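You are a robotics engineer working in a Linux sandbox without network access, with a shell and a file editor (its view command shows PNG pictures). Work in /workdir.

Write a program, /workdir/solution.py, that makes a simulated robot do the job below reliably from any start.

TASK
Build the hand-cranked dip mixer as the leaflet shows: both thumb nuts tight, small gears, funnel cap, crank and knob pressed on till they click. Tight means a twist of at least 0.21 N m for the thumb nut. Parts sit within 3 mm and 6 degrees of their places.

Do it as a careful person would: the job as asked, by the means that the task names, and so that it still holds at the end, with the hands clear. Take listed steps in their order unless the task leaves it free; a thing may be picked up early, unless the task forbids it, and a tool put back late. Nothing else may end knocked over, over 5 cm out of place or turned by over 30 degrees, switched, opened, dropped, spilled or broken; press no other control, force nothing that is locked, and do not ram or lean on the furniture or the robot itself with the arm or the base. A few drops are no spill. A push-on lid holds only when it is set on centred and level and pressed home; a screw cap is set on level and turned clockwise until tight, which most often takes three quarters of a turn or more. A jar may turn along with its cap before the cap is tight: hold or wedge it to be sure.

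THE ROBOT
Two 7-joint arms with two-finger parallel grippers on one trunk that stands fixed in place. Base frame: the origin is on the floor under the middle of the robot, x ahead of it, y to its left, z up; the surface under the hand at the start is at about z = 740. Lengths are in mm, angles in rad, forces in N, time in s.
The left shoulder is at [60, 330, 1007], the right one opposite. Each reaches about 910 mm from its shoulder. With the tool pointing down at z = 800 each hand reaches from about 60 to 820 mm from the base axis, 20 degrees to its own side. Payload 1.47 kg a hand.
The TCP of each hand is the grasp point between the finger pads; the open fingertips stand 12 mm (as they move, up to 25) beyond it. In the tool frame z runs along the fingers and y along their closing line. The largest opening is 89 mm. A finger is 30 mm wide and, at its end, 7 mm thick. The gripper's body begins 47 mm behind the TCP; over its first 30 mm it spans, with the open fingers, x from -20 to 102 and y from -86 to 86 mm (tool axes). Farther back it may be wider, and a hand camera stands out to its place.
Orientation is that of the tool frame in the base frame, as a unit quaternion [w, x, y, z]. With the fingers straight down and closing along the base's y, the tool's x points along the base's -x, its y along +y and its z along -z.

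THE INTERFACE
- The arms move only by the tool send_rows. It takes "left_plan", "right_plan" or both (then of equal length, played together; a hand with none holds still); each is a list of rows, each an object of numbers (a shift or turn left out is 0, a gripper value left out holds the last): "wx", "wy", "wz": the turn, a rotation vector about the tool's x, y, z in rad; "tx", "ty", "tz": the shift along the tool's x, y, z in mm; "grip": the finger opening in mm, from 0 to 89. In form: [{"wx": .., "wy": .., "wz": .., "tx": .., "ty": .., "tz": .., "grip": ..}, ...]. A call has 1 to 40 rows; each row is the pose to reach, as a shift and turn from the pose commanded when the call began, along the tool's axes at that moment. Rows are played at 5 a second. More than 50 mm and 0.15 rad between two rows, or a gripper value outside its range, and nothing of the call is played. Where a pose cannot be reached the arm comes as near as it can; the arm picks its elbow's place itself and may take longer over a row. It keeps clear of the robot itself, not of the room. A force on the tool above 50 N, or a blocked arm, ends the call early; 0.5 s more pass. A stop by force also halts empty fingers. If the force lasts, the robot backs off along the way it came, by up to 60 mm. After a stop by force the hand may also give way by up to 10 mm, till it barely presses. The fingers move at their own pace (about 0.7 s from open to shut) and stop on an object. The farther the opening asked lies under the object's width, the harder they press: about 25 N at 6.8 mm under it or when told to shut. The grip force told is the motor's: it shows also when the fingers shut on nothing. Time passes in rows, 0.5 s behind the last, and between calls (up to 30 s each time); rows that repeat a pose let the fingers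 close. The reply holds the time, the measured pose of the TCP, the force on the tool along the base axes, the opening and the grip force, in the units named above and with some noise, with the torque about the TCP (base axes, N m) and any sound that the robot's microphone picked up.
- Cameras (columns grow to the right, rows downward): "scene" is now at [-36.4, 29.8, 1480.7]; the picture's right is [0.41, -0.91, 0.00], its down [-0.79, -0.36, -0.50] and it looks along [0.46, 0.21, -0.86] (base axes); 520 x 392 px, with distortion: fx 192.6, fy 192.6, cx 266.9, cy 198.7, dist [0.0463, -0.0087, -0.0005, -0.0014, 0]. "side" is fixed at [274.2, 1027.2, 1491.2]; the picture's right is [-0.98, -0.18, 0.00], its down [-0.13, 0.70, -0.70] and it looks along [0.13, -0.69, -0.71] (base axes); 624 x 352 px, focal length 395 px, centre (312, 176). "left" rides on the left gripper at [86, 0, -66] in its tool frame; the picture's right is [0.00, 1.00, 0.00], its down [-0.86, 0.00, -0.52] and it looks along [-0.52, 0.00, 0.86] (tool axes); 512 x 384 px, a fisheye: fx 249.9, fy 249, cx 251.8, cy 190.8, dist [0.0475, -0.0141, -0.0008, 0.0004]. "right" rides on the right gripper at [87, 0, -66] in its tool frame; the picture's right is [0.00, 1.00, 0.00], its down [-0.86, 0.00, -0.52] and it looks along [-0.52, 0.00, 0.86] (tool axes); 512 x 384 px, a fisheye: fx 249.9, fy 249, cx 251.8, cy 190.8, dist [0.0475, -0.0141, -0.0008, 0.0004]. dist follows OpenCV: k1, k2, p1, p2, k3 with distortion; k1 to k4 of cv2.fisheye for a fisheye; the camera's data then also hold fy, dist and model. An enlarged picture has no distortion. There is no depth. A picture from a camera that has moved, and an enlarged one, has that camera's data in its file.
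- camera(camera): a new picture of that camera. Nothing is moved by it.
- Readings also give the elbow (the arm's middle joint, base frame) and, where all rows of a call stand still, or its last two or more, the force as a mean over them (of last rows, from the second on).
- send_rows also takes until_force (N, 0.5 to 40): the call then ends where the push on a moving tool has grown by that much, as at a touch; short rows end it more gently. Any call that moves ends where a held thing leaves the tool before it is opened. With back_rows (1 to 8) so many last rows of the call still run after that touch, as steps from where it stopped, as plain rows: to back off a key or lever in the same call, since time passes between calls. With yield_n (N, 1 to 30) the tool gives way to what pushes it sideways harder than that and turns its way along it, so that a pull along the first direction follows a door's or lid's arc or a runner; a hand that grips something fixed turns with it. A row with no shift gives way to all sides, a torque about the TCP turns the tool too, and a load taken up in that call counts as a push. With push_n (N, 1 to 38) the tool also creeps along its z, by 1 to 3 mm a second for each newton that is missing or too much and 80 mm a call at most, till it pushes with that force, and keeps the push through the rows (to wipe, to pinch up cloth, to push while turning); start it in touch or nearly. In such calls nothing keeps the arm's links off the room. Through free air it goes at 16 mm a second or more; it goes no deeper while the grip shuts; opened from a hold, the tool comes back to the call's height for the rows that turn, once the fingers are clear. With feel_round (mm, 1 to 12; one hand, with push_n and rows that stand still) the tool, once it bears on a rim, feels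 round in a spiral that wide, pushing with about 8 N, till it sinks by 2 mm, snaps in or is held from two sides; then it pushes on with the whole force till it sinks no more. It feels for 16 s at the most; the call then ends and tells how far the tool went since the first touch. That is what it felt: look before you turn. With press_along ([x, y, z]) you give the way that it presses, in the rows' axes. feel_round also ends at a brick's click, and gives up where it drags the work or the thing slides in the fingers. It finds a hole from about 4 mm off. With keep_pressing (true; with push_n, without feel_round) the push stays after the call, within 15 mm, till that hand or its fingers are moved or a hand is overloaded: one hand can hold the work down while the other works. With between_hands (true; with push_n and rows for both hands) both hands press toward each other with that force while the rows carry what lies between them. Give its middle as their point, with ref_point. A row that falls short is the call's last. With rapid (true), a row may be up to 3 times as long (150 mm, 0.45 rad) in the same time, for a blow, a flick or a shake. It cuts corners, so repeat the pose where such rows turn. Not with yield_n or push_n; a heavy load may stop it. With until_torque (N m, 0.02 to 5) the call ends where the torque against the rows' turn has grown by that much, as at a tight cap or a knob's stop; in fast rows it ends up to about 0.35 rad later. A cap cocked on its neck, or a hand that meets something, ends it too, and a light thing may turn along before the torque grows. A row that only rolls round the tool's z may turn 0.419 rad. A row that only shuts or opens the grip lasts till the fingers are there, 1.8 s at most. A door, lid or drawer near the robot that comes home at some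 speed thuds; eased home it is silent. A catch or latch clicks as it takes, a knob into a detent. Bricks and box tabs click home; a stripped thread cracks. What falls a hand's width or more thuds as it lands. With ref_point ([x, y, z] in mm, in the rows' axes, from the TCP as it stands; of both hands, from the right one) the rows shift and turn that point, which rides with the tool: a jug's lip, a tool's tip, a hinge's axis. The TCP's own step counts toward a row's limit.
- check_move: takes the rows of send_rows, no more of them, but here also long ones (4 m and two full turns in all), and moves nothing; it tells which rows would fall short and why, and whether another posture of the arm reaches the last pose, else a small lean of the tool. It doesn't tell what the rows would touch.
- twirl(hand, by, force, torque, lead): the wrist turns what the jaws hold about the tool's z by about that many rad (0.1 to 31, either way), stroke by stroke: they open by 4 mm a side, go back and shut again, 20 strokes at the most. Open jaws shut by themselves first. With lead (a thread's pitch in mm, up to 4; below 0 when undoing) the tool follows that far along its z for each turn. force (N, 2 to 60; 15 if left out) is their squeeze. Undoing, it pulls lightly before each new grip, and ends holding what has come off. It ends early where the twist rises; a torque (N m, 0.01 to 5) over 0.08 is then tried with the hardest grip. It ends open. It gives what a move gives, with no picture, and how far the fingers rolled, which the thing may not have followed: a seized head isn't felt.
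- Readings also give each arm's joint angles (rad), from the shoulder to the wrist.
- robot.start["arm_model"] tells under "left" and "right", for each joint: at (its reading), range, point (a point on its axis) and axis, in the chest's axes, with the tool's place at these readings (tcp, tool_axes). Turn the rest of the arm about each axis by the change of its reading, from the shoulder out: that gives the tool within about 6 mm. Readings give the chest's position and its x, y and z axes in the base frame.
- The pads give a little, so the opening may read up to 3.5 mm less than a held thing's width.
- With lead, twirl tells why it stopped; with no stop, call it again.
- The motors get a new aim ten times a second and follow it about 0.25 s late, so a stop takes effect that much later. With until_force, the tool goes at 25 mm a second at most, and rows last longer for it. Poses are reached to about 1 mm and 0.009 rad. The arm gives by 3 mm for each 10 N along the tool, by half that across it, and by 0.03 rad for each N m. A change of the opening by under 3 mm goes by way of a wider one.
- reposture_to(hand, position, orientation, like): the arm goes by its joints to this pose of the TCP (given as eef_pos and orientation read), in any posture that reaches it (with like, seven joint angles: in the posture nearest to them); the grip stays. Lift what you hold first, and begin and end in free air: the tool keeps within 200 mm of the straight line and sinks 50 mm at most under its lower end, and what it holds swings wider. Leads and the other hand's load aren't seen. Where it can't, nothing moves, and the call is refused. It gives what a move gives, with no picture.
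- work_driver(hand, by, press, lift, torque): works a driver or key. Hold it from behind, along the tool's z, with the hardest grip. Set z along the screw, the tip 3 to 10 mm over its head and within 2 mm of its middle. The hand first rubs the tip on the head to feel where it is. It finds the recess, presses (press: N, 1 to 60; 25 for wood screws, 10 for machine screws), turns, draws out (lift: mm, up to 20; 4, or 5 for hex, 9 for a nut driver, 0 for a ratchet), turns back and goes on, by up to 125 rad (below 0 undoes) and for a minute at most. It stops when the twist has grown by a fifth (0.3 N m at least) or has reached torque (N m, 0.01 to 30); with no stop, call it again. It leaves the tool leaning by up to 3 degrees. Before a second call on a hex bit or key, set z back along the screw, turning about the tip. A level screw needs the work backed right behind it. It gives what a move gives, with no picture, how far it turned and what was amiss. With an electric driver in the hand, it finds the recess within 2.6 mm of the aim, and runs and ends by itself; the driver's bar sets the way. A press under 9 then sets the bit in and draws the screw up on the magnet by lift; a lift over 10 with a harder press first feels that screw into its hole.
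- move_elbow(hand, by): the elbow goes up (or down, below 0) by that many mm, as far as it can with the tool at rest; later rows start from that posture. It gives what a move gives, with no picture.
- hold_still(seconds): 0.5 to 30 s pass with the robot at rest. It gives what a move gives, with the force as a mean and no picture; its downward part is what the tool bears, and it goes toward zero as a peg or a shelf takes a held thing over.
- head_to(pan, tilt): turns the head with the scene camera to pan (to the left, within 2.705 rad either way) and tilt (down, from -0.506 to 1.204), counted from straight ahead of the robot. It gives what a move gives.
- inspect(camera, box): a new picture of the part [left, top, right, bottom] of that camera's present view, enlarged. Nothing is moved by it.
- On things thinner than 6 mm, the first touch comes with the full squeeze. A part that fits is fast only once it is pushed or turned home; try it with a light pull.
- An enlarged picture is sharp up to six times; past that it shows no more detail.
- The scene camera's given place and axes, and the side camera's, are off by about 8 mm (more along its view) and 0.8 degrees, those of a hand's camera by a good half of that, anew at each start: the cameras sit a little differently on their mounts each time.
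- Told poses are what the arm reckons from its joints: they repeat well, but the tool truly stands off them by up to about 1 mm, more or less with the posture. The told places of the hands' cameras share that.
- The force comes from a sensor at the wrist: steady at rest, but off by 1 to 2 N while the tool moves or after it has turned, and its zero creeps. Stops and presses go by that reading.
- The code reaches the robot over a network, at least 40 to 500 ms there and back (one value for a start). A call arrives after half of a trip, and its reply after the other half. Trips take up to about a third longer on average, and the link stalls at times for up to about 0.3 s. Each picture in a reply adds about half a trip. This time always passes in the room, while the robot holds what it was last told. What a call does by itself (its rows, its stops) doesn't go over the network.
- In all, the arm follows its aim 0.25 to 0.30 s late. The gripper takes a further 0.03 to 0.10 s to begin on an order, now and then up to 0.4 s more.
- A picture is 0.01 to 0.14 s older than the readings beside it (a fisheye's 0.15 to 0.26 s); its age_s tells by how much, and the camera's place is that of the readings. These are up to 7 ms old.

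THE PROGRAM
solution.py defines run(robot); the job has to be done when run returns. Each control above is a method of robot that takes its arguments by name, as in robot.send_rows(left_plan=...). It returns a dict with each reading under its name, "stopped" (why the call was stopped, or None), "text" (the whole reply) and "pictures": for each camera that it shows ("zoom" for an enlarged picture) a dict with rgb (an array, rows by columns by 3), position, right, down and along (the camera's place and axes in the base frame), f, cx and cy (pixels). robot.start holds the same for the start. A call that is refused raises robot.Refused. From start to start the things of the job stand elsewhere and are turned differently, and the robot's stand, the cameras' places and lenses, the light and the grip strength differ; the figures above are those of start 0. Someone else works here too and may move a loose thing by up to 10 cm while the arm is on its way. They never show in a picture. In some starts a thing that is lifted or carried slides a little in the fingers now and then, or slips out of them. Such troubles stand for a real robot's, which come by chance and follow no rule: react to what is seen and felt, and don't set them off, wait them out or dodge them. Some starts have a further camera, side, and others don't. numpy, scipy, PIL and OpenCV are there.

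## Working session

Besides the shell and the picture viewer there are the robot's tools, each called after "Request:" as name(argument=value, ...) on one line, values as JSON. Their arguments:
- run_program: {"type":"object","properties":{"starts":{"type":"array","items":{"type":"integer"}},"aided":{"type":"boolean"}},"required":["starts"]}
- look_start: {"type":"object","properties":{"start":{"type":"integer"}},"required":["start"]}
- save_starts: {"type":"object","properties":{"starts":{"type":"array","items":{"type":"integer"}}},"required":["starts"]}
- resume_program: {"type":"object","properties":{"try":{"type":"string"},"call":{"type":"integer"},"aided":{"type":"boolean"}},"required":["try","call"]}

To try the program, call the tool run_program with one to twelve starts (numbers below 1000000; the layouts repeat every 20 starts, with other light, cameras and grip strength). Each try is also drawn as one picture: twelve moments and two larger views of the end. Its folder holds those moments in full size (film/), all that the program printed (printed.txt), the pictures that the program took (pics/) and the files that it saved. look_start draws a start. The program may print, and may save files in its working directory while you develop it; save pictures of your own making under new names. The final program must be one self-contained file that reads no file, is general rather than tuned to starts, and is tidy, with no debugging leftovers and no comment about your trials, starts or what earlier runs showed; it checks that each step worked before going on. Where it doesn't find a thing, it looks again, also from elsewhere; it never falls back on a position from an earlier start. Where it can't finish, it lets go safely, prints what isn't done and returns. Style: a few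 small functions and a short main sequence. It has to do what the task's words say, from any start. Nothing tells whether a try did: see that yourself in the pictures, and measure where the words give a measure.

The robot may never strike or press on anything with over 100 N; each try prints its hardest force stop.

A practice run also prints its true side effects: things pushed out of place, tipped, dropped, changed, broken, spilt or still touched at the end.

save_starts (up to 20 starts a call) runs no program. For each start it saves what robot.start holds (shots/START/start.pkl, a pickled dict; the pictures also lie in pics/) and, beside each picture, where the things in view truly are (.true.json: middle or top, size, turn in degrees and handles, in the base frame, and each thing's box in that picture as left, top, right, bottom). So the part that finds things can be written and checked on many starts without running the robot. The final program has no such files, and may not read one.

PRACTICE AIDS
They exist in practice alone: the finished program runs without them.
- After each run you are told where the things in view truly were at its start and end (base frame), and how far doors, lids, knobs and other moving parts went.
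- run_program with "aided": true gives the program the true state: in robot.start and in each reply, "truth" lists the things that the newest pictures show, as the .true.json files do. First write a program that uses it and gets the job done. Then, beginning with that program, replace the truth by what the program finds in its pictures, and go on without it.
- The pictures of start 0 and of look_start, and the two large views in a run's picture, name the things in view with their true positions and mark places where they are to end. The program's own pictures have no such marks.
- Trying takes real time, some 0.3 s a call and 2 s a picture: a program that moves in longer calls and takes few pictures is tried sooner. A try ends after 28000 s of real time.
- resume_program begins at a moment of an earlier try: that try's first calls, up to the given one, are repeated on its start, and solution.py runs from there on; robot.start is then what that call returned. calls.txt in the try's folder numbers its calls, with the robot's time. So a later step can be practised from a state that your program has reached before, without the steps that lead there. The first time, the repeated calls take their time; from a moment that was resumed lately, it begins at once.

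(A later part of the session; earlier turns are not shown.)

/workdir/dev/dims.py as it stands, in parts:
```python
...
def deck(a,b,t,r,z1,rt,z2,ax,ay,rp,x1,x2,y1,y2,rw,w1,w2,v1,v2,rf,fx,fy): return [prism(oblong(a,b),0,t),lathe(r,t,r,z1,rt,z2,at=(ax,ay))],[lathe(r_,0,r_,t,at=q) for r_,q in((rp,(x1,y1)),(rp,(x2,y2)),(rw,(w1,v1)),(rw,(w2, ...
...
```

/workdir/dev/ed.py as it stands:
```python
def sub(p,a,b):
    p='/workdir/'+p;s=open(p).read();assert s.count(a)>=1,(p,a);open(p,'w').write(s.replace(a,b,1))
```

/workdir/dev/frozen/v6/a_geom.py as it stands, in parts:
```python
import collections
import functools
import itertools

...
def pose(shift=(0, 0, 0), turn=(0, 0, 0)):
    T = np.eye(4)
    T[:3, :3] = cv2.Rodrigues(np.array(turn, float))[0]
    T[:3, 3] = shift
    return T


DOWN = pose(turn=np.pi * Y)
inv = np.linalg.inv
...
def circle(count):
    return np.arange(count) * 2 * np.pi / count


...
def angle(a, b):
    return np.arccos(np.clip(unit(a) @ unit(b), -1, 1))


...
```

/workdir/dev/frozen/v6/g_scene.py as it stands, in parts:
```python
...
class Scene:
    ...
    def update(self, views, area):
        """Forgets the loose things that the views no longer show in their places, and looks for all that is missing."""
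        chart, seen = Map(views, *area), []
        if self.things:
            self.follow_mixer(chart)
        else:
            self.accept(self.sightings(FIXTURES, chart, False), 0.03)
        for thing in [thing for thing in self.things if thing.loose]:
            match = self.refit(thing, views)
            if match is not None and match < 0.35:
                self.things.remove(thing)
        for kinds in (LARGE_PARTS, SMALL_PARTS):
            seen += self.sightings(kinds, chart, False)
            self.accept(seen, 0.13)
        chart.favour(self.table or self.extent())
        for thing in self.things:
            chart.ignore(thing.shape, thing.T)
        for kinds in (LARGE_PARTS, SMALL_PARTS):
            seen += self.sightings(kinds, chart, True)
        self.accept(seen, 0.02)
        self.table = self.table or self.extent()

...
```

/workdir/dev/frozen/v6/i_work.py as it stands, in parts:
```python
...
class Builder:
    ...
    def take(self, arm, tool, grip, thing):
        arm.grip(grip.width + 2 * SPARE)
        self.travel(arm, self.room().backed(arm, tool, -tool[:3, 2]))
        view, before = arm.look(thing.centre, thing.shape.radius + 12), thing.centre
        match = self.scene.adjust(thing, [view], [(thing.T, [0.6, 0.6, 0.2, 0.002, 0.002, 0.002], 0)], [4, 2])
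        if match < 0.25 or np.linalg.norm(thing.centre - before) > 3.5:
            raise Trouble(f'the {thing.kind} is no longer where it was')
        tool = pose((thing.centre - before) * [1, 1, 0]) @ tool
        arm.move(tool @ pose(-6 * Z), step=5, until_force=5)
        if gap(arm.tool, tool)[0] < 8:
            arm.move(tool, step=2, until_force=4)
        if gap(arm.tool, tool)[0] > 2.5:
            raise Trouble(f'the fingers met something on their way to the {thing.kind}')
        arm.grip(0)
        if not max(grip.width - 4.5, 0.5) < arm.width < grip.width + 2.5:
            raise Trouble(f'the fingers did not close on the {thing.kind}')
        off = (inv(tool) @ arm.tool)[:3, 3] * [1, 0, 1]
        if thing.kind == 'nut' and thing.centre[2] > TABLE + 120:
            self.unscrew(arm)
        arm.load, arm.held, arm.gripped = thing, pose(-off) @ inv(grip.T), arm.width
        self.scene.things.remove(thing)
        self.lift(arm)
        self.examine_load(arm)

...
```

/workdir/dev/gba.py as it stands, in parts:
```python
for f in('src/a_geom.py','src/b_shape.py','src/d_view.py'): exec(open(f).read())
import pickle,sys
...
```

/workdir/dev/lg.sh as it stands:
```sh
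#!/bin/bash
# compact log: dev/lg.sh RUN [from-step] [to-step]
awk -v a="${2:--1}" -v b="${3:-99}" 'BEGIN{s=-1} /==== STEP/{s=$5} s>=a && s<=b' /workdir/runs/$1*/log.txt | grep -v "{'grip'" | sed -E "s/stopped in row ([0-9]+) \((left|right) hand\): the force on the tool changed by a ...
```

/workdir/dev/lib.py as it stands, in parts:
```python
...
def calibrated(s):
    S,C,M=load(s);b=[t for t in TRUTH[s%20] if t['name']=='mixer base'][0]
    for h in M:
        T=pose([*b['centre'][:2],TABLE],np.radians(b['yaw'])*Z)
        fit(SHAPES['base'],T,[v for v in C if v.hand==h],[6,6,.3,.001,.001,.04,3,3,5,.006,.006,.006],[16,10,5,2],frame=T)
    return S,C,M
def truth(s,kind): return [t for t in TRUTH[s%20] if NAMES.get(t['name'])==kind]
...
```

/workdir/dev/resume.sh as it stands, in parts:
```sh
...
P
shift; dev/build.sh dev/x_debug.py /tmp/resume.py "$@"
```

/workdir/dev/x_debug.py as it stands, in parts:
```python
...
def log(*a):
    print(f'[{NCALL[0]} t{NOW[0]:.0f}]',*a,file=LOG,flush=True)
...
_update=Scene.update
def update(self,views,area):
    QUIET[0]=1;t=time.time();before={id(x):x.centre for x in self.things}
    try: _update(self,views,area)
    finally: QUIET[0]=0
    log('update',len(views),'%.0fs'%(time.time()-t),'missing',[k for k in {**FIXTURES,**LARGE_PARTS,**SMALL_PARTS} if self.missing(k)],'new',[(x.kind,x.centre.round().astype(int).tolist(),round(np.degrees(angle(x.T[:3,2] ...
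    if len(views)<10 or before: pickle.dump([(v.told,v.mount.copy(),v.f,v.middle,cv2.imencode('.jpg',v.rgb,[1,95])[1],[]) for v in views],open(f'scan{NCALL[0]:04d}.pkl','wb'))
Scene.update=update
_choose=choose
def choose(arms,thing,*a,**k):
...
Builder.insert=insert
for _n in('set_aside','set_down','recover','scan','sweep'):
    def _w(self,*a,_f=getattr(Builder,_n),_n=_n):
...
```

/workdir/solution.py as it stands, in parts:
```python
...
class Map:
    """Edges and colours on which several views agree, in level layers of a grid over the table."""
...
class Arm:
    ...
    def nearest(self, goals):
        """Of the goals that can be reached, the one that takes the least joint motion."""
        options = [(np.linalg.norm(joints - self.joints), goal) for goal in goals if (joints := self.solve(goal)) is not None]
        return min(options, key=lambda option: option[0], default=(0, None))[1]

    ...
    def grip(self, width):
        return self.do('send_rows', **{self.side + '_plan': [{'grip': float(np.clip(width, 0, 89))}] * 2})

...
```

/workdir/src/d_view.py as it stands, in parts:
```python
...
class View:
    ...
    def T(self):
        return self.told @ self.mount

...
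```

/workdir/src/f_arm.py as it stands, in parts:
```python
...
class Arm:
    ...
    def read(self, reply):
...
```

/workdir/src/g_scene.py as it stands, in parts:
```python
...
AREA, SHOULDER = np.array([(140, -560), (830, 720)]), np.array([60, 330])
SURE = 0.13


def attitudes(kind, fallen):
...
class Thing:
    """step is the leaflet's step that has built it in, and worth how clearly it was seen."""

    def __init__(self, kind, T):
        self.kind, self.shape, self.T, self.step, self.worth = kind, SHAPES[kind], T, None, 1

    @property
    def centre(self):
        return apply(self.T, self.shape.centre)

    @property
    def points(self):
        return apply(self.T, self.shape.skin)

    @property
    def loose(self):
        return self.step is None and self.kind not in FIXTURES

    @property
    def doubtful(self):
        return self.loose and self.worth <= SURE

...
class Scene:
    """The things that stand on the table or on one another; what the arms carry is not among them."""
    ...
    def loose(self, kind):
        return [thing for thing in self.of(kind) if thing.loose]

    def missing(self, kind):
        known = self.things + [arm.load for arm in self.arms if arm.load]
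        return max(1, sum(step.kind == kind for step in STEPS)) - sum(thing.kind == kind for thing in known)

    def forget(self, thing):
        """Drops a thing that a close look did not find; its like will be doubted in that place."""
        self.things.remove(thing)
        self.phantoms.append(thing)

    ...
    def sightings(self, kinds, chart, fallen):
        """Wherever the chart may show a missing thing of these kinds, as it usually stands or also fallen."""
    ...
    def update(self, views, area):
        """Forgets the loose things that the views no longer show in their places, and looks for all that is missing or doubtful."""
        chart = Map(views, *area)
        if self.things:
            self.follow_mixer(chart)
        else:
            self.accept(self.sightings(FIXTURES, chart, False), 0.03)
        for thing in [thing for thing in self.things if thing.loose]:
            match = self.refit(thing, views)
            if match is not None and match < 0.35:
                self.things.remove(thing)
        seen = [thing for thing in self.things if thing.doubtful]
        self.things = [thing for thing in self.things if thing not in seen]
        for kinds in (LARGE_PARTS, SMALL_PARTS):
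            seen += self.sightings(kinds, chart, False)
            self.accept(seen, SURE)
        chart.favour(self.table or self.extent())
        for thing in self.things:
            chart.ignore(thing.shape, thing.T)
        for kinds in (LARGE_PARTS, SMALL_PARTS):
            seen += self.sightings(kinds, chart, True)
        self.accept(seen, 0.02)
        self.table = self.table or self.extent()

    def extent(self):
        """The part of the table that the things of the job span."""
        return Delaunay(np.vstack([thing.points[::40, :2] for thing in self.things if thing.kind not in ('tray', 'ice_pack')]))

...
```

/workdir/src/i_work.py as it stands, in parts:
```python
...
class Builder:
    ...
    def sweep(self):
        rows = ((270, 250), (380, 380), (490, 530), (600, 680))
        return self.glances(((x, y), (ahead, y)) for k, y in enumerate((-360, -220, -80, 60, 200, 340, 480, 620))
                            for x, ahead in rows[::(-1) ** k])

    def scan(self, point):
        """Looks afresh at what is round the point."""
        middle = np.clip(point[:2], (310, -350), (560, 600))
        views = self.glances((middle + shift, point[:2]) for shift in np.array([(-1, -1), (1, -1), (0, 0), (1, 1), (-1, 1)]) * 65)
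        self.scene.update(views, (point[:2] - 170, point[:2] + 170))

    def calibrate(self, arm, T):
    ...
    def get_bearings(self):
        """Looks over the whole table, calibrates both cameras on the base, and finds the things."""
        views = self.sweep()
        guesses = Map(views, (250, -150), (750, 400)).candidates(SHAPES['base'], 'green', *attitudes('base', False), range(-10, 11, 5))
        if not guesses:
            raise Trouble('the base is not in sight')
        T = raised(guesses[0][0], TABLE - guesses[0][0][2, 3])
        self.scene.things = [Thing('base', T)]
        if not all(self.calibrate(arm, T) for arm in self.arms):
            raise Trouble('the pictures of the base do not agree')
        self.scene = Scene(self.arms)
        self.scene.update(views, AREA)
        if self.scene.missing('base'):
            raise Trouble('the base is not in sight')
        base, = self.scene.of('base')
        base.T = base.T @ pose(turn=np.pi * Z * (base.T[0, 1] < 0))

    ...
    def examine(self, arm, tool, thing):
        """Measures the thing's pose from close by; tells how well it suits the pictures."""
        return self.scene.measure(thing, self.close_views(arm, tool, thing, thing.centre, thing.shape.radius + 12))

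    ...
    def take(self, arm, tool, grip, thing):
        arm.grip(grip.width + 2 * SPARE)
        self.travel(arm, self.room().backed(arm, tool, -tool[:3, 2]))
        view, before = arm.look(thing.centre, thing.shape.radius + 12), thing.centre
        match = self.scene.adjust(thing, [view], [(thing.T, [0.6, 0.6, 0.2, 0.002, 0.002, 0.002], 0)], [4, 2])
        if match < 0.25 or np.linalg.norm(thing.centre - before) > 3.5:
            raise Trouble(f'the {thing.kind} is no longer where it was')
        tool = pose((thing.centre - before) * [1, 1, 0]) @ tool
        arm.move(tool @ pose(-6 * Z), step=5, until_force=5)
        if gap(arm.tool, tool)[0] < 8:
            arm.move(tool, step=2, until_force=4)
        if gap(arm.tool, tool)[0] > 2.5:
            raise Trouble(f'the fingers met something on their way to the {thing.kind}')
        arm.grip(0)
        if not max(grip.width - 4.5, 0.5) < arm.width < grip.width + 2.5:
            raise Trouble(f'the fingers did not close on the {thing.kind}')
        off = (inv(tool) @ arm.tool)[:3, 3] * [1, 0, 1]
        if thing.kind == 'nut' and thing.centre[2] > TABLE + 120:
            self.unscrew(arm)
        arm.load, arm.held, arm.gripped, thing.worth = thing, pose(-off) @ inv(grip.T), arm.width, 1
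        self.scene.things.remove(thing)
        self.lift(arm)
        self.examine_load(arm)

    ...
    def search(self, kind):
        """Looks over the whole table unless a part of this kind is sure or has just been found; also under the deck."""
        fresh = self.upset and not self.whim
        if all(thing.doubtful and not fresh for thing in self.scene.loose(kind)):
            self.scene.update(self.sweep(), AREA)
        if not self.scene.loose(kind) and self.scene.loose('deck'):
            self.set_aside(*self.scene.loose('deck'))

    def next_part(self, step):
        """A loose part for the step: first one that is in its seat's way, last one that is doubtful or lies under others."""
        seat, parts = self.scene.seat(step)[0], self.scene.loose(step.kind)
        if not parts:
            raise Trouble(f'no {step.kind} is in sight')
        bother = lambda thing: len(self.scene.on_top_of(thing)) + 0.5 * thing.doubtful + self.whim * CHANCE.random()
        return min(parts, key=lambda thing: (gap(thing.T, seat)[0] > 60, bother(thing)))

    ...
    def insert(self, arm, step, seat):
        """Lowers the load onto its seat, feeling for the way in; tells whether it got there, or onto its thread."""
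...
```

```bash
cd /workdir; W=140 dev/lg.sh 020_start106 1 1 | awk '{c=substr($1,2)+0} c>=195 && c<=221' | grep -E "fit#|choose"; W=210 dev/lg.sh 020_start106 1 1 | grep -vE "fit#.* 1 m" | awk '{c=substr($1,2)+0} c>=263' | grep -E "choose|INSERT|DONE|STOP|update|bowl 2"; W=200 dev/lg.sh 020_start118 6 6 | grep -vE "fit#.* 1 m" | awk '{c=substr($1,2)+0} c<=560' | tail -22
```

```text
[196] fit#49 bowl 2 m 0.66 d [0.47 0.74 -1.65] deg [0.85 -1.19 -0.23] at [532.06 242.67 739.2] tilt 0.2
[196] fit#50 bowl 2 m 0.66 d [-0.03 0.01 0.03] deg [-0. -0.02 -0.01] at [531.94 242.66 739.23] tilt 0.0
[196] fit#51 bowl 2 m 0.66 d [0. -0. -0.] deg [0. -0. -0.] at [532.06 242.67 739.19] tilt 0.2
[196] choose bowl 0.4s right cost 3.2 tilt 0 w 6.4 G [0. 49.16 79.75]
[200] fit#52 bowl 1 m 0.60 d [-0.04 0.13 0.16] deg [0.04 0.01 0.] at [531.89 242.81 739.39] tilt 0.0
[206] fit#53 bowl 1 m 0.56 d [0.39 -0.24 -0.22] deg [-0.01 0.09 1.4] at [531.72 241.81 759.6] tilt 0.3
[206] fit#54 bowl 1 m 0.56 d [-0.32 -0.23 -0.56] deg [0.08 0.43 0.47] at [531.51 242.03 759.87] tilt 0.4
[206] fit#55 bowl 1 m 0.54 d [2.86 -0.3 -0.57] deg [0. 0.62 -0.59] at [531.55 242.06 759.9] tilt 0.4
[206] fit#56 bowl 1 m 0.55 d [-3.87 -0.31 -0.59] deg [0.08 0.35 0.98] at [531.48 242.07 759.92] tilt 0.4
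[206] fit#57 bowl 1 m 0.55 d [-0.44 -0.23 3.33] deg [0.13 0.46 0.23] at [531.43 242.04 759.94] tilt 0.4
[206] fit#58 bowl 1 m 0.55 d [-0.59 -0.32 -8.38] deg [-0.04 0.45 0.21] at [531.6 242.02 759.78] tilt 0.4
[206] fit#59 bowl 1 m 0.54 d [2.81 -0.35 -5.5] deg [-0.03 0.59 -0.56] at [531.56 242.02 759.85] tilt 0.4
[206] fit#60 bowl 1 m 0.54 d [-3.9 -0.34 -5.41] deg [-0.01 0.33 0.98] at [531.59 242.07 759.81] tilt 0.4
[206] fit#61 bowl 1 m 0.51 d [-0.07 -1.09 -1.02] deg [-0.88 13.74 0.05] at [532.12 241.8 759.03] tilt 1.1
[206] fit#62 bowl 1 m 0.55 d [-0.63 -0.24 -2.53] deg [0.04 6.17 0.32] at [531.52 242.03 759.87] tilt 0.4
[206] fit#63 bowl 1 m 0.55 d [-0.42 -0.28 -2.52] deg [0.04 -5.26 0.09] at [531.51 242.02 759.86] tilt 0.4
[206] fit#64 bowl 1 m 0.55 d [-0.29 -0.13 -2.66] deg [0.16 -13.74 -0.14] at [531.44 242.09 759.97] tilt 0.5
[216] fit#65 mixer 2 m 0.65 d [1. 0.48 -0.49] deg [0.02 -0.01 -0.47] at [0.6 5.06 -0.58] tilt 0.0
[216] fit#66 ring 2 m 0.73 d [-0.04 0.12 -0.08] deg [0.01 -0.01 -0.] at [531.33 64.61 756.49] tilt 0.8
[221] fit#67 bowl 1 m 0.46 d [0.81 -0.53 -0.11] deg [-0.02 0.06 -2.92] at [531.65 67.18 781.38] tilt 0.4
[221] fit#68 bowl 1 m 0.46 d [1.67 -0.65 -0.3] deg [-0.14 0.02 -1.87] at [531.7 67.38 781.64] tilt 0.3
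[221] fit#69 bowl 1 m 0.55 d [3.88 0.24 4.72] deg [0.37 0.93 -1.06] at [532.71 65.91 776.45] tilt 0.8
[221] fit#70 bowl 1 m 0.46 d [-0.72 -0.7 -0.46] deg [-0.13 -0.35 0.02] at [531.66 67.45 781.76] tilt 0.4
[221] fit#71 bowl 1 m 0.44 d [2.92 -0.37 1.51] deg [0.41 0.18 -0.74] at [531.22 68.32 783.41] tilt 0.4
[221] fit#72 bowl 1 m 0.55 d [0.44 0.31 -3.11] deg [0.29 0.78 -0.17] at [532.79 65.88 776.4] tilt 0.8
[221] fit#73 bowl 1 m 0.55 d [3.73 0.31 -0.13] deg [0.33 0.93 -1.08] at [532.8 65.84 776.34] tilt 0.8
[221] fit#74 bowl 1 m 0.55 d [-2.71 0.24 -0.1] deg [0.32 0.59 0.76] at [532.76 65.9 776.4] tilt 0.8
[221] fit#75 bowl 1 m 0.34 d [0.71 0.63 -1.68] deg [-0.94 6.79 0.37] at [530.81 55.73 782.58] tilt 7.3
[221] fit#76 bowl 1 m 0.54 d [0.48 0.3 2.64] deg [0.41 6.48 -0.06] at [532.64 65.99 776.56] tilt 0.8
[221] fit#77 bowl 1 m 0.54 d [0.63 0.15 2.96] deg [0.2 -4.87 -0.21] at [532.76 65.91 776.38] tilt 0.9
[221] fit#78 bowl 1 m 0.29 d [-0.9 0.27 1.01] deg [1.18 3.45 -0.13] at [535.79 85.36 780.81] tilt 17.5
[285] update 5 2s missing [] new []
[294] r 16 {tx: 0.02, ty: -6.01, tz: 30.5} {uf: 3} -> [381.9 243.8 824.3] F [0.2 0.2 -1.5] M [0.02 0.13 0.] w 6.8 STOP10
[314] update 5 1s missing [] new []
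[314] choose bowl 0.5s left cost 3.1 tilt 0 w 6.4 G [-0. 49.16 79.75]
[321] fit#119 bowl 2 m 0.53 d [0.15 0.93 -1.74] deg [0.64 0.05 -0.28] at [430.28 230.03 738.44] tilt 0.4
[321] fit#120 bowl 2 m 0.52 d [-0.05 0.02 0.05] deg [0.02 -0.02 -0.02] at [430.21 229.82 738.49] tilt 0.0
[321] fit#121 bowl 2 m 0.53 d [-0. 0. -0.01] deg [0. 0.01 -0.01] at [430.27 230.03 738.43] tilt 0.4
[321] choose bowl 0.3s left cost 3.1 tilt 0 w 6.4 G [-0. 49.16 79.75]
[345] l 22 {tx: 0.23, ty: 7.59, tz: 41.74} {uf: 5} -> [486.4 54.5 839.8] F [0. 0.3 -2.] M [-0.06 0.09 0.] w 6.5 STOP16
[345] INSERT bowl True h 0.6 
[353] fit#150 bowl 2 m 0.47 d [1.17 0.62 -0.15] deg [0.17 0.67 -0.12] at [532.4 66.89 760.52] tilt 0.7
[353] fit#151 bowl 2 m 0.47 d [0.43 0.04 -0.36] deg [0. 0.02 -0.04] at [533.21 66.81 760.16] tilt 0.0
[353] fit#152 bowl 2 m 0.47 d [0.01 0.01 0.01] deg [-0.01 0.03 -0.] at [532.39 66.89 760.53] tilt 0.7
[353] DONE 1 bowl off [0.49 1.19 0.41] tilt 0.0 yaw -0.2
[516] choose small_gear 0.0s left cost 5.5 tilt 0 w 20.2 G [-0. 0. 36.49]
[521] l 3 {tx: 0.8, ty: -0.48, tz: 13.97} {uf: 5} -> [376.5 43.1 784.5] F [0.2 0.1 -0.1] M [-0.01 0.03 0.01] w 32.1 
[522] l 3 {tx: -0.02, ty: -0.25, tz: 5.98} {uf: 4} -> [373.9 43.5 779.] F [-0.1 0. 0.] M [0. -0.01 0.] w 32.1 
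[524] l 4 {tx: 8.74, ty: 2.71, tz: -17.78} {uf: 20} -> [373.9 43.8 799.2] F [-0.1 0. -0.1] M [0. -0.02 0.] w 22.4 
[534] fit#312 mixer 2 m 0.44 d [-0.39 0.26 0.21] deg [0.01 -0. 0.19] at [0.34 -1.45 0.16] tilt 0.0
[534] fit#313 whisk 2 m 0.44 d [0.08 0.05 0.06] deg [-0. 0. -0.] at [559.07 209.33 771.68] tilt 0.0
[538] l 1 {tx: -0.17, ty: 0.13} -> [553.6 210.6 907.8] F [0.8 0.1 -0.1] M [0.03 0.12 -0.01] w 22.4 
[539] l 1 {tx: -0.17, ty: 0.13} -> [553.8 210.7 907.8] F [0.7 0.2 -0.2] M [0.02 0.09 0.] w 22.4 
[540] l 24 {tx: 2.19, ty: 0.2, tz: 46.43} {uf: 5} -> [554.1 210.5 907.3] F [0.1 -0.1 1.] M [0.01 0.02 -0.01] w 22.4 STOP4
[541] l 2 {} {push_n: 8, press_along: [0.05, -0.0, 1.0], feel_round: 3} -> [552.3 208.9 906.5] F [0.8 0.8 8.6] M [0.1 -0.04 0.] w 22.4 {the left tool went since the first touch: [-1.8, -1.3, -0.5]} 
[542] l 16 {tx: 1.41, ty: 0.16, tz: 31.17} {uf: 5} -> [550.9 209.1 907.1] F [0.3 -0.5 1.2] M [0. -0.04 -0.01] w 22.4 STOP2
[542] INSERT small_gear False h 28.8 
[543] l 4 {tx: -0.86, ty: -0.07, tz: -19.98} {uf: 20} -> [550.2 208.9 926.2] F [0.1 0. -0.2] M [0. 0.02 0.] w 22.4 
[549] fit#326 mixer 2 m 0.34 d [-0.34 -0.45 -0.5] deg [0. 0. -0.16] at [-0.99 1.18 -0.47] tilt 0.0
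[549] fit#327 whisk 2 m 0.41 d [-0.79 0.93 0.02] deg [0. -0. -0.] at [557.94 209.82 771.2] tilt 0.0
[553] l 1 {tx: 0.31, ty: -0.51, tz: -0.01} -> [553. 210.9 907.3] F [0. 0. -0.2] M [0. 0.01 0.] w 22.4 
[554] l 1 {tx: -0.59, ty: -0.03, tz: 0.03} -> [551.6 211.7 907.7] F [0. 0. -0.1] M [0. -0.01 0.] w 22.4 
[555] l 24 {tx: 3.26, ty: 0.39, tz: 46.83} {uf: 5} -> [552.2 211.5 907.] F [0. 0. 1.1] M [0. -0.05 0.] w 22.4 STOP3
[556] l 2 {} {push_n: 8, press_along: [0.05, 0.0, 1.0], feel_round: 3} -> [546.4 212.8 901.8] F [-0.7 0.4 1.] M [0.02 0. 0.] w 22.4 {the left tool went since the first touch: [-6.3, 1.4, -5.0]} stoppe
[557] l 14 {tx: 1.35, ty: 0.3, tz: 27.0} {uf: 5} -> [546.4 213.4 900.1] F [-0.5 0.7 0.3] M [0.02 0.01 0.] w 22.4 STOP4
[557] INSERT small_gear False h 22.3 
[558] l 4 {tx: -1.0, ty: -0.22, tz: -19.97} {uf: 20} -> [547.8 212.2 920.5] F [0. 0.2 -0.2] M [-0.04 0.01 0.] w 22.4 
```

```bash
cd /workdir; cat dev/t_scene.py; export OMP_NUM_THREADS=1 OPENBLAS_NUM_THREADS=1; (python3 dev/t_scene.py 40 21 22 43 24 25 46 27 28 29 > /tmp/a.txt 2>&1 &  python3 dev/t_scene.py 30 31 32 33 34 35 36 37 38 39 > /tmp/b.txt 2>&1; wait); cut -c1-330 /tmp/a.txt /tmp/b.txt
```

```text
exec(open('/workdir/dev/lib.py').read())
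_a=Scene.accept
def accept(self,seen,least):
    _a(self,seen,least);self.W={id(t):w for w,t in seen}
Scene.accept=accept
for s in map(int,sys.argv[1:]):
    S,C,M=calibrated(s);t=time.time();sc=Scene([]);sc.update(S,AREA);bad=[]
    old=[Thing(*x) for x in pickle.load(open(f'/workdir/dev/sc{s%20}.pkl','rb'))]
    for k in PARTS:
        if sc.missing(k): bad.append('missing '+k)
        for tr in truth(s,k) or [dict(centre=o.centre,tilt=round(np.degrees(angle(o.T[:3,2],Z)))) for o in old if o.kind==k]:
            if not sc.of(k): continue
            th=min(sc.of(k),key=lambda x:np.linalg.norm(x.centre-tr['centre']));e=np.linalg.norm(th.centre-tr['centre']);tl=np.degrees(angle(th.T[:3,2],Z))
            if e>5 or abs(tl-tr['tilt'])>10: bad.append(f"{k} e{e:.0f} tilt {tl:.0f}/{tr['tilt']}")
    print(s,round(time.time()-t),[k for k in FIXTURES if sc.missing(k)],bad,'weak',[(x.kind,round(float(sc.W[id(x)]),2)) for x in sc.things if x.loose and sc.W[id(x)]<.1],flush=True)
    pickle.dump([(t.kind,t.T) for t in sc.things],open(f'/workdir/dev/sc{s%20}.pkl','wb'))
Traceback (most recent call last):
  File "/workdir/dev/t_scene.py", line 7, in <module>
    S,C,M=calibrated(s);t=time.time();sc=Scene([]);sc.update(S,AREA);bad=[]
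                                                   ~~~~~~~~~^^^^^^^^
  File "/workdir/src/g_scene.py", line 241, in update
    self.accept(seen, SURE)
    ~~~~~~~~~~~^^^^^^^^^^^^
  File "/workdir/dev/t_scene.py", line 4, in accept
    _a(self,seen,least);self.W={id(t):w for w,t in seen}
                                            ^^^
TypeError: cannot unpack non-iterable Thing object
Traceback (most recent call last):
  File "/workdir/dev/t_scene.py", line 7, in <module>
    S,C,M=calibrated(s);t=time.time();sc=Scene([]);sc.update(S,AREA);bad=[]
                                                   ~~~~~~~~~^^^^^^^^
  File "/workdir/src/g_scene.py", line 241, in update
    self.accept(seen, SURE)
    ~~~~~~~~~~~^^^^^^^^^^^^
  File "/workdir/dev/t_scene.py", line 4, in accept
    _a(self,seen,least);self.W={id(t):w for w,t in seen}
                                            ^^^
TypeError: cannot unpack non-iterable Thing object
```

```bash
cd /workdir; sed -i '2,5d' dev/t_scene.py; sed -i "s/\[(x.kind,round(float(sc.W\[id(x)\]),2)) for x in sc.things if x.loose and sc.W\[id(x)\]<.1\]/[(x.kind,round(float(x.worth),2)) for x in sc.things if x.doubtful]/" dev/t_scene.py; export OMP_NUM_THREADS=1 OPENBLAS_NUM_THREADS=1; (python3 dev/t_scene.py 40 21 22 43 24 25 46 27 28 29 > /tmp/a.txt 2>&1 &  python3 dev/t_scene.py 30 31 32 33 34 35 36 37 38 39 > /tmp/b.txt 2>&1; wait); cut -c1-330 /tmp/a.txt /tmp/b.txt
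```

```text
40 59 [] [] weak [('cover', 0.11), ('whisk', 0.04)]
21 44 [] [] weak []
22 50 [] [] weak [('cover', 0.13)]
43 56 [] [] weak [('cover', 0.12)]
24 46 [] [] weak [('cover', 0.11)]
25 51 [] [] weak []
46 53 [] ['washer e1 tilt 14/0'] weak [('drive_gear', 0.11), ('crank', 0.11)]
27 50 [] [] weak [('ring', 0.1), ('funnel', 0.1)]
28 46 [] [] weak []
29 57 [] [] weak []
30 60 [] [] weak [('cover', 0.1)]
31 54 [] [] weak [('ring', 0.08)]
32 40 [] [] weak []
33 49 [] [] weak [('drive_gear', 0.11)]
34 56 [] [] weak [('ring', 0.11), ('crank', 0.1)]
35 54 [] [] weak [('cover', 0.12)]
36 45 [] [] weak []
37 47 [] [] weak [('cover', 0.12)]
38 70 [] ['whisk e97 tilt 1/77', 'cap e52 tilt 96/75'] weak [('whisk', 0.05), ('cap', 0.02)]
39 36 [] [] weak []
```

```bash
cd /workdir; python3 - <<'E'
import sys;sys.path.insert(0,'/workdir/dev')
from ed import sub
G='src/g_scene.py'
sub(G,"\nSURE = 0.13\n","\n")
sub(G,"self.worth <= SURE","self.worth < 0.07")
sub(G,"self.accept(seen, SURE)","self.accept(seen, 0.13)")
E
cat > /tmp/t.py <<'E'
exec(open('/workdir/dev/lib.py').read())
_ag=agreement;LAST=[0]
def agreement(f,n): LAST[0]=f.mean();return _ag(f,n)
_r=Scene.refit
def refit(self,thing,views):
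    c=thing.centre;m=_r(self,thing,views)
    if thing.kind=='whisk' and m and m>.15: print(c.round(),'->',thing.centre.round(),'tilt %.0f'%np.degrees(angle(thing.T[:3,2],Z)),'m %.2f mean %.2f'%(m,LAST[0]))
    return m
Scene.refit=refit
_a=Scene.accept
def accept(self,seen,least):
    seen=list(seen)
    if least<.025: print([(t.centre.round(),round(float(t.worth),3)) for t in seen if t.kind=='whisk'])
    _a(self,seen,least)
Scene.accept=accept
s=int(sys.argv[1]);S,C,M=calibrated(s);sc=Scene([]);sc.update(S,AREA);print(truth(s,'whisk'))
E
export OMP_NUM_THREADS=1 OPENBLAS_NUM_THREADS=1; (python3 /tmp/t.py 38 > /tmp/a.txt & python3 /tmp/t.py 40 > /tmp/b.txt; wait); cut -c1-400 /tmp/a.txt /tmp/b.txt
```

```text
[628.  74. 786.] -> [628.  74. 786.] tilt 1 m 0.64 mean 0.63
[726. 406. 786.] -> [722. 402. 786.] tilt 8 m 0.30 mean 0.31
[628. 418. 792.] -> [624. 417. 791.] tilt 7 m 0.21 mean 0.21
[724. 394. 786.] -> [721. 394. 788.] tilt 6 m 0.31 mean 0.31
[750. 116. 796.] -> [750. 115. 798.] tilt 3 m 0.22 mean 0.23
[726. 656. 795.] -> [728. 653. 795.] tilt 5 m 0.18 mean 0.19
[558.  14. 758.] -> [558.  11. 760.] tilt 78 m 0.44 mean 0.44
[740. 658. 795.] -> [741. 658. 800.] tilt 20 m 0.19 mean 0.21
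[762. 674. 756.] -> [763. 674. 756.] tilt 92 m 0.16 mean 0.15
[714. 668. 758.] -> [714. 668. 765.] tilt 65 m 0.22 mean 0.23
[570.  36. 758.] -> [571.  37. 757.] tilt 78 m 0.24 mean 0.25
[744. 676. 785.] -> [746. 674. 780.] tilt 39 m 0.17 mean 0.18
[758. 690. 758.] -> [750. 692. 762.] tilt 85 m 0.15 mean 0.15
[750. 692. 756.] -> [748. 695. 759.] tilt 98 m 0.20 mean 0.21
[348.  14. 795.] -> [349.  18. 796.] tilt 12 m 0.17 mean 0.17
[(array([628.,  74., 786.]), 0.455), (array([722., 402., 786.]), 0.049), (array([721., 394., 788.]), 0.048), (array([558.,  11., 760.]), 0.057)]
[{'name': 'mixer whisk', 'centre': [558.0, 11.0, 760.0], 'size': [32.0, 32.0, 91.0], 'yaw': -111.0, 'tilt': 77, 'foot_top_z': [732.0, 787.0], 'box': [60, 159, 80, 196]}, {'name': 'mixer whisk', 'centre': [629.0, 74.0, 785.0], 'size': [32.0, 32.0, 91.0], 'yaw': -8.0, 'tilt': 0, 'foot_top_z': [740.0, 831.0], 'box': [87, 202, 116, 237]}]
[ 620. -146.  786.] -> [ 619. -146.  786.] tilt 1 m 0.63 mean 0.61
[428. 434. 786.] -> [430. 431. 785.] tilt 9 m 0.17 mean 0.19
[476. -90. 796.] -> [473. -87. 802.] tilt 5 m 0.38 mean 0.38
[478. 386. 786.] -> [478. 388. 785.] tilt 8 m 0.16 mean 0.18
[582. 572. 756.] -> [583. 578. 759.] tilt 94 m 0.25 mean 0.27
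[590. 532. 766.] -> [590. 534. 772.] tilt 95 m 0.24 mean 0.26
[430. 100. 756.] -> [429. 100. 758.] tilt 96 m 0.19 mean 0.19
[406. 102. 756.] -> [406. 102. 755.] tilt 89 m 0.32 mean 0.32
[454. 542. 756.] -> [457. 539. 759.] tilt 97 m 0.16 mean 0.16
[546. 528. 758.] -> [546. 527. 758.] tilt 78 m 0.18 mean 0.19
[564. 570. 787.] -> [563. 570. 786.] tilt 26 m 0.19 mean 0.20
[586. 524. 753.] -> [584. 524. 754.] tilt 84 m 0.19 mean 0.22
[440.  90. 763.] -> [441.  89. 761.] tilt 92 m 0.20 mean 0.20
[490. 550. 756.] -> [491. 549. 760.] tilt 100 m 0.18 mean 0.22
[542. 538. 764.] -> [542. 539. 763.] tilt 80 m 0.16 mean 0.17
[592. 572. 756.] -> [593. 571. 759.] tilt 97 m 0.17 mean 0.17
[(array([ 619., -146.,  786.]), 0.379), (array([473., -87., 802.]), 0.054), (array([406., 102., 755.]), 0.035)]
[{'name': 'mixer whisk', 'centre': [405.0, 99.0, 754.0], 'size': [32.0, 32.0, 91.0], 'yaw': -100.0, 'tilt': 85, 'foot_top_z': [728.0, 780.0], 'box': [107, 61, 137, 123]}, {'name': 'mixer whisk', 'centre': [619.0, -146.0, 785.0], 'size': [32.0, 32.0, 91.0], 'yaw': 128.0, 'tilt': 0, 'foot_top_z': [740.0, 831.0], 'box': [27, 202, 57, 235]}]
```

```bash
cd /workdir; python3 - <<'E'
import sys;sys.path.insert(0,'/workdir/dev')
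from ed import sub
G='src/g_scene.py';W='src/i_work.py'
sub('src/a_geom.py',"import collections\n","import collections\nimport contextlib\n")
sub(G,'''    @property
    def doubtful(self):
        return self.loose and self.worth < 0.07

''','')
sub(G,'''        """Forgets the loose things that the views no longer show in their places, and looks for all that is missing or doubtful."""
        chart = Map(views, *area)
''','''        """Forgets the loose things that the views no longer show, looks for all that is missing, and returns the faint sightings."""
        chart, seen = Map(views, *area), []
''')
sub(G,'''        seen = [thing for thing in self.things if thing.doubtful]
        self.things = [thing for thing in self.things if thing not in seen]
''','')
sub(G,'''        self.accept(seen, 0.02)
        self.table = self.table or self.extent()
''','''        self.accept(seen, 0.08)
        self.table = self.table or self.extent()
        return sorted((thing for thing in seen if 0.018 < thing.worth <= 0.08), key=lambda thing: -thing.worth)
''')
sub(W,'''        self.scene.update(views, (point[:2] - 170, point[:2] + 170))
''','''        self.take_stock(views, (point[:2] - 170, point[:2] + 170))

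    def take_stock(self, views, area=AREA):
        """Brings the scene up to date with wide pictures; a faint sighting counts only if a close look bears it out."""
        for thing in self.scene.update(views, area):
            self.scene.accept([thing], 0)
            if thing in self.scene.things and not self.bears_out(thing):
                self.scene.forget(thing)

    def bears_out(self, thing):
        for arm in sorted(self.arms, key=lambda arm: np.linalg.norm(thing.centre - arm.points[0])):
            tool = arm.nearest(pose(thing.centre + 60 * Z, yaw * Z) @ DOWN for yaw in circle(12))
            with contextlib.suppress(Trouble):
                if tool is not None:
                    return self.examine(arm, tool, thing) > 0.3
        return False
''')
sub(W,"        self.scene.update(views, AREA)\n        if self.scene.missing","        self.take_stock(views)\n        if self.scene.missing")
sub(W,'''        arm.load, arm.held, arm.gripped, thing.worth = thing, pose(-off) @ inv(grip.T), arm.width, 1
''','''        arm.load, arm.held, arm.gripped = thing, pose(-off) @ inv(grip.T), arm.width
''')
sub(W,'''        """Looks over the whole table unless a part of this kind is sure or has just been found; also under the deck."""
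        fresh = self.upset and not self.whim
        if all(thing.doubtful and not fresh for thing in self.scene.loose(kind)):
            self.scene.update(self.sweep(), AREA)
''','''        """If no part of this kind is known, or those known keep failing: looks over the whole table, then under the deck."""
        for thing in self.scene.loose(kind) if self.whim == 1.5 else ():
            self.scene.forget(thing)
        if not self.scene.loose(kind):
            self.take_stock(self.sweep())
''')
sub(W,"first one that is in its seat's way, last one that is doubtful or lies under others.","first one that is in its seat's way, last one that lies under others.")
sub(W," + 0.5 * thing.doubtful","")
sub('dev/x_debug.py',"    try: _update(self,views,area)\n","    try: out=_update(self,views,area)\n")
sub('dev/x_debug.py',"Scene.update=update\n","    log('faint',[(x.kind,x.centre.round().astype(int).tolist(),round(np.degrees(angle(x.T[:3,2],Z))),round(float(x.worth),3)) for x in out if self.missing(x.kind)]);return out\nScene.update=update\n")
sub('dev/x_debug.py',"'recover','scan','sweep')","'recover','scan','sweep','bears_out')")
E
grep -n "thing.worth\|self.worth" src/*.py; dev/build.sh dev/x_debug.py; python3 -c "import ast;ast.parse(open('solution.py').read())"
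```

```text
src/g_scene.py:40:        self.kind, self.shape, self.T, self.step, self.worth = kind, SHAPES[kind], T, None, 1
src/g_scene.py:213:                    thing.worth = score * match * 0.4 ** doubts * (4 if kind == 'rails' else 1)
src/g_scene.py:217:        for thing in sorted(sightings, key=lambda thing: -thing.worth):
src/g_scene.py:218:            if thing.worth > least and self.missing(thing.kind) and self.has_room_for(thing):
src/g_scene.py:242:        return sorted((thing for thing in seen if 0.018 < thing.worth <= 0.08), key=lambda thing: -thing.worth)
1608 solution.py
```

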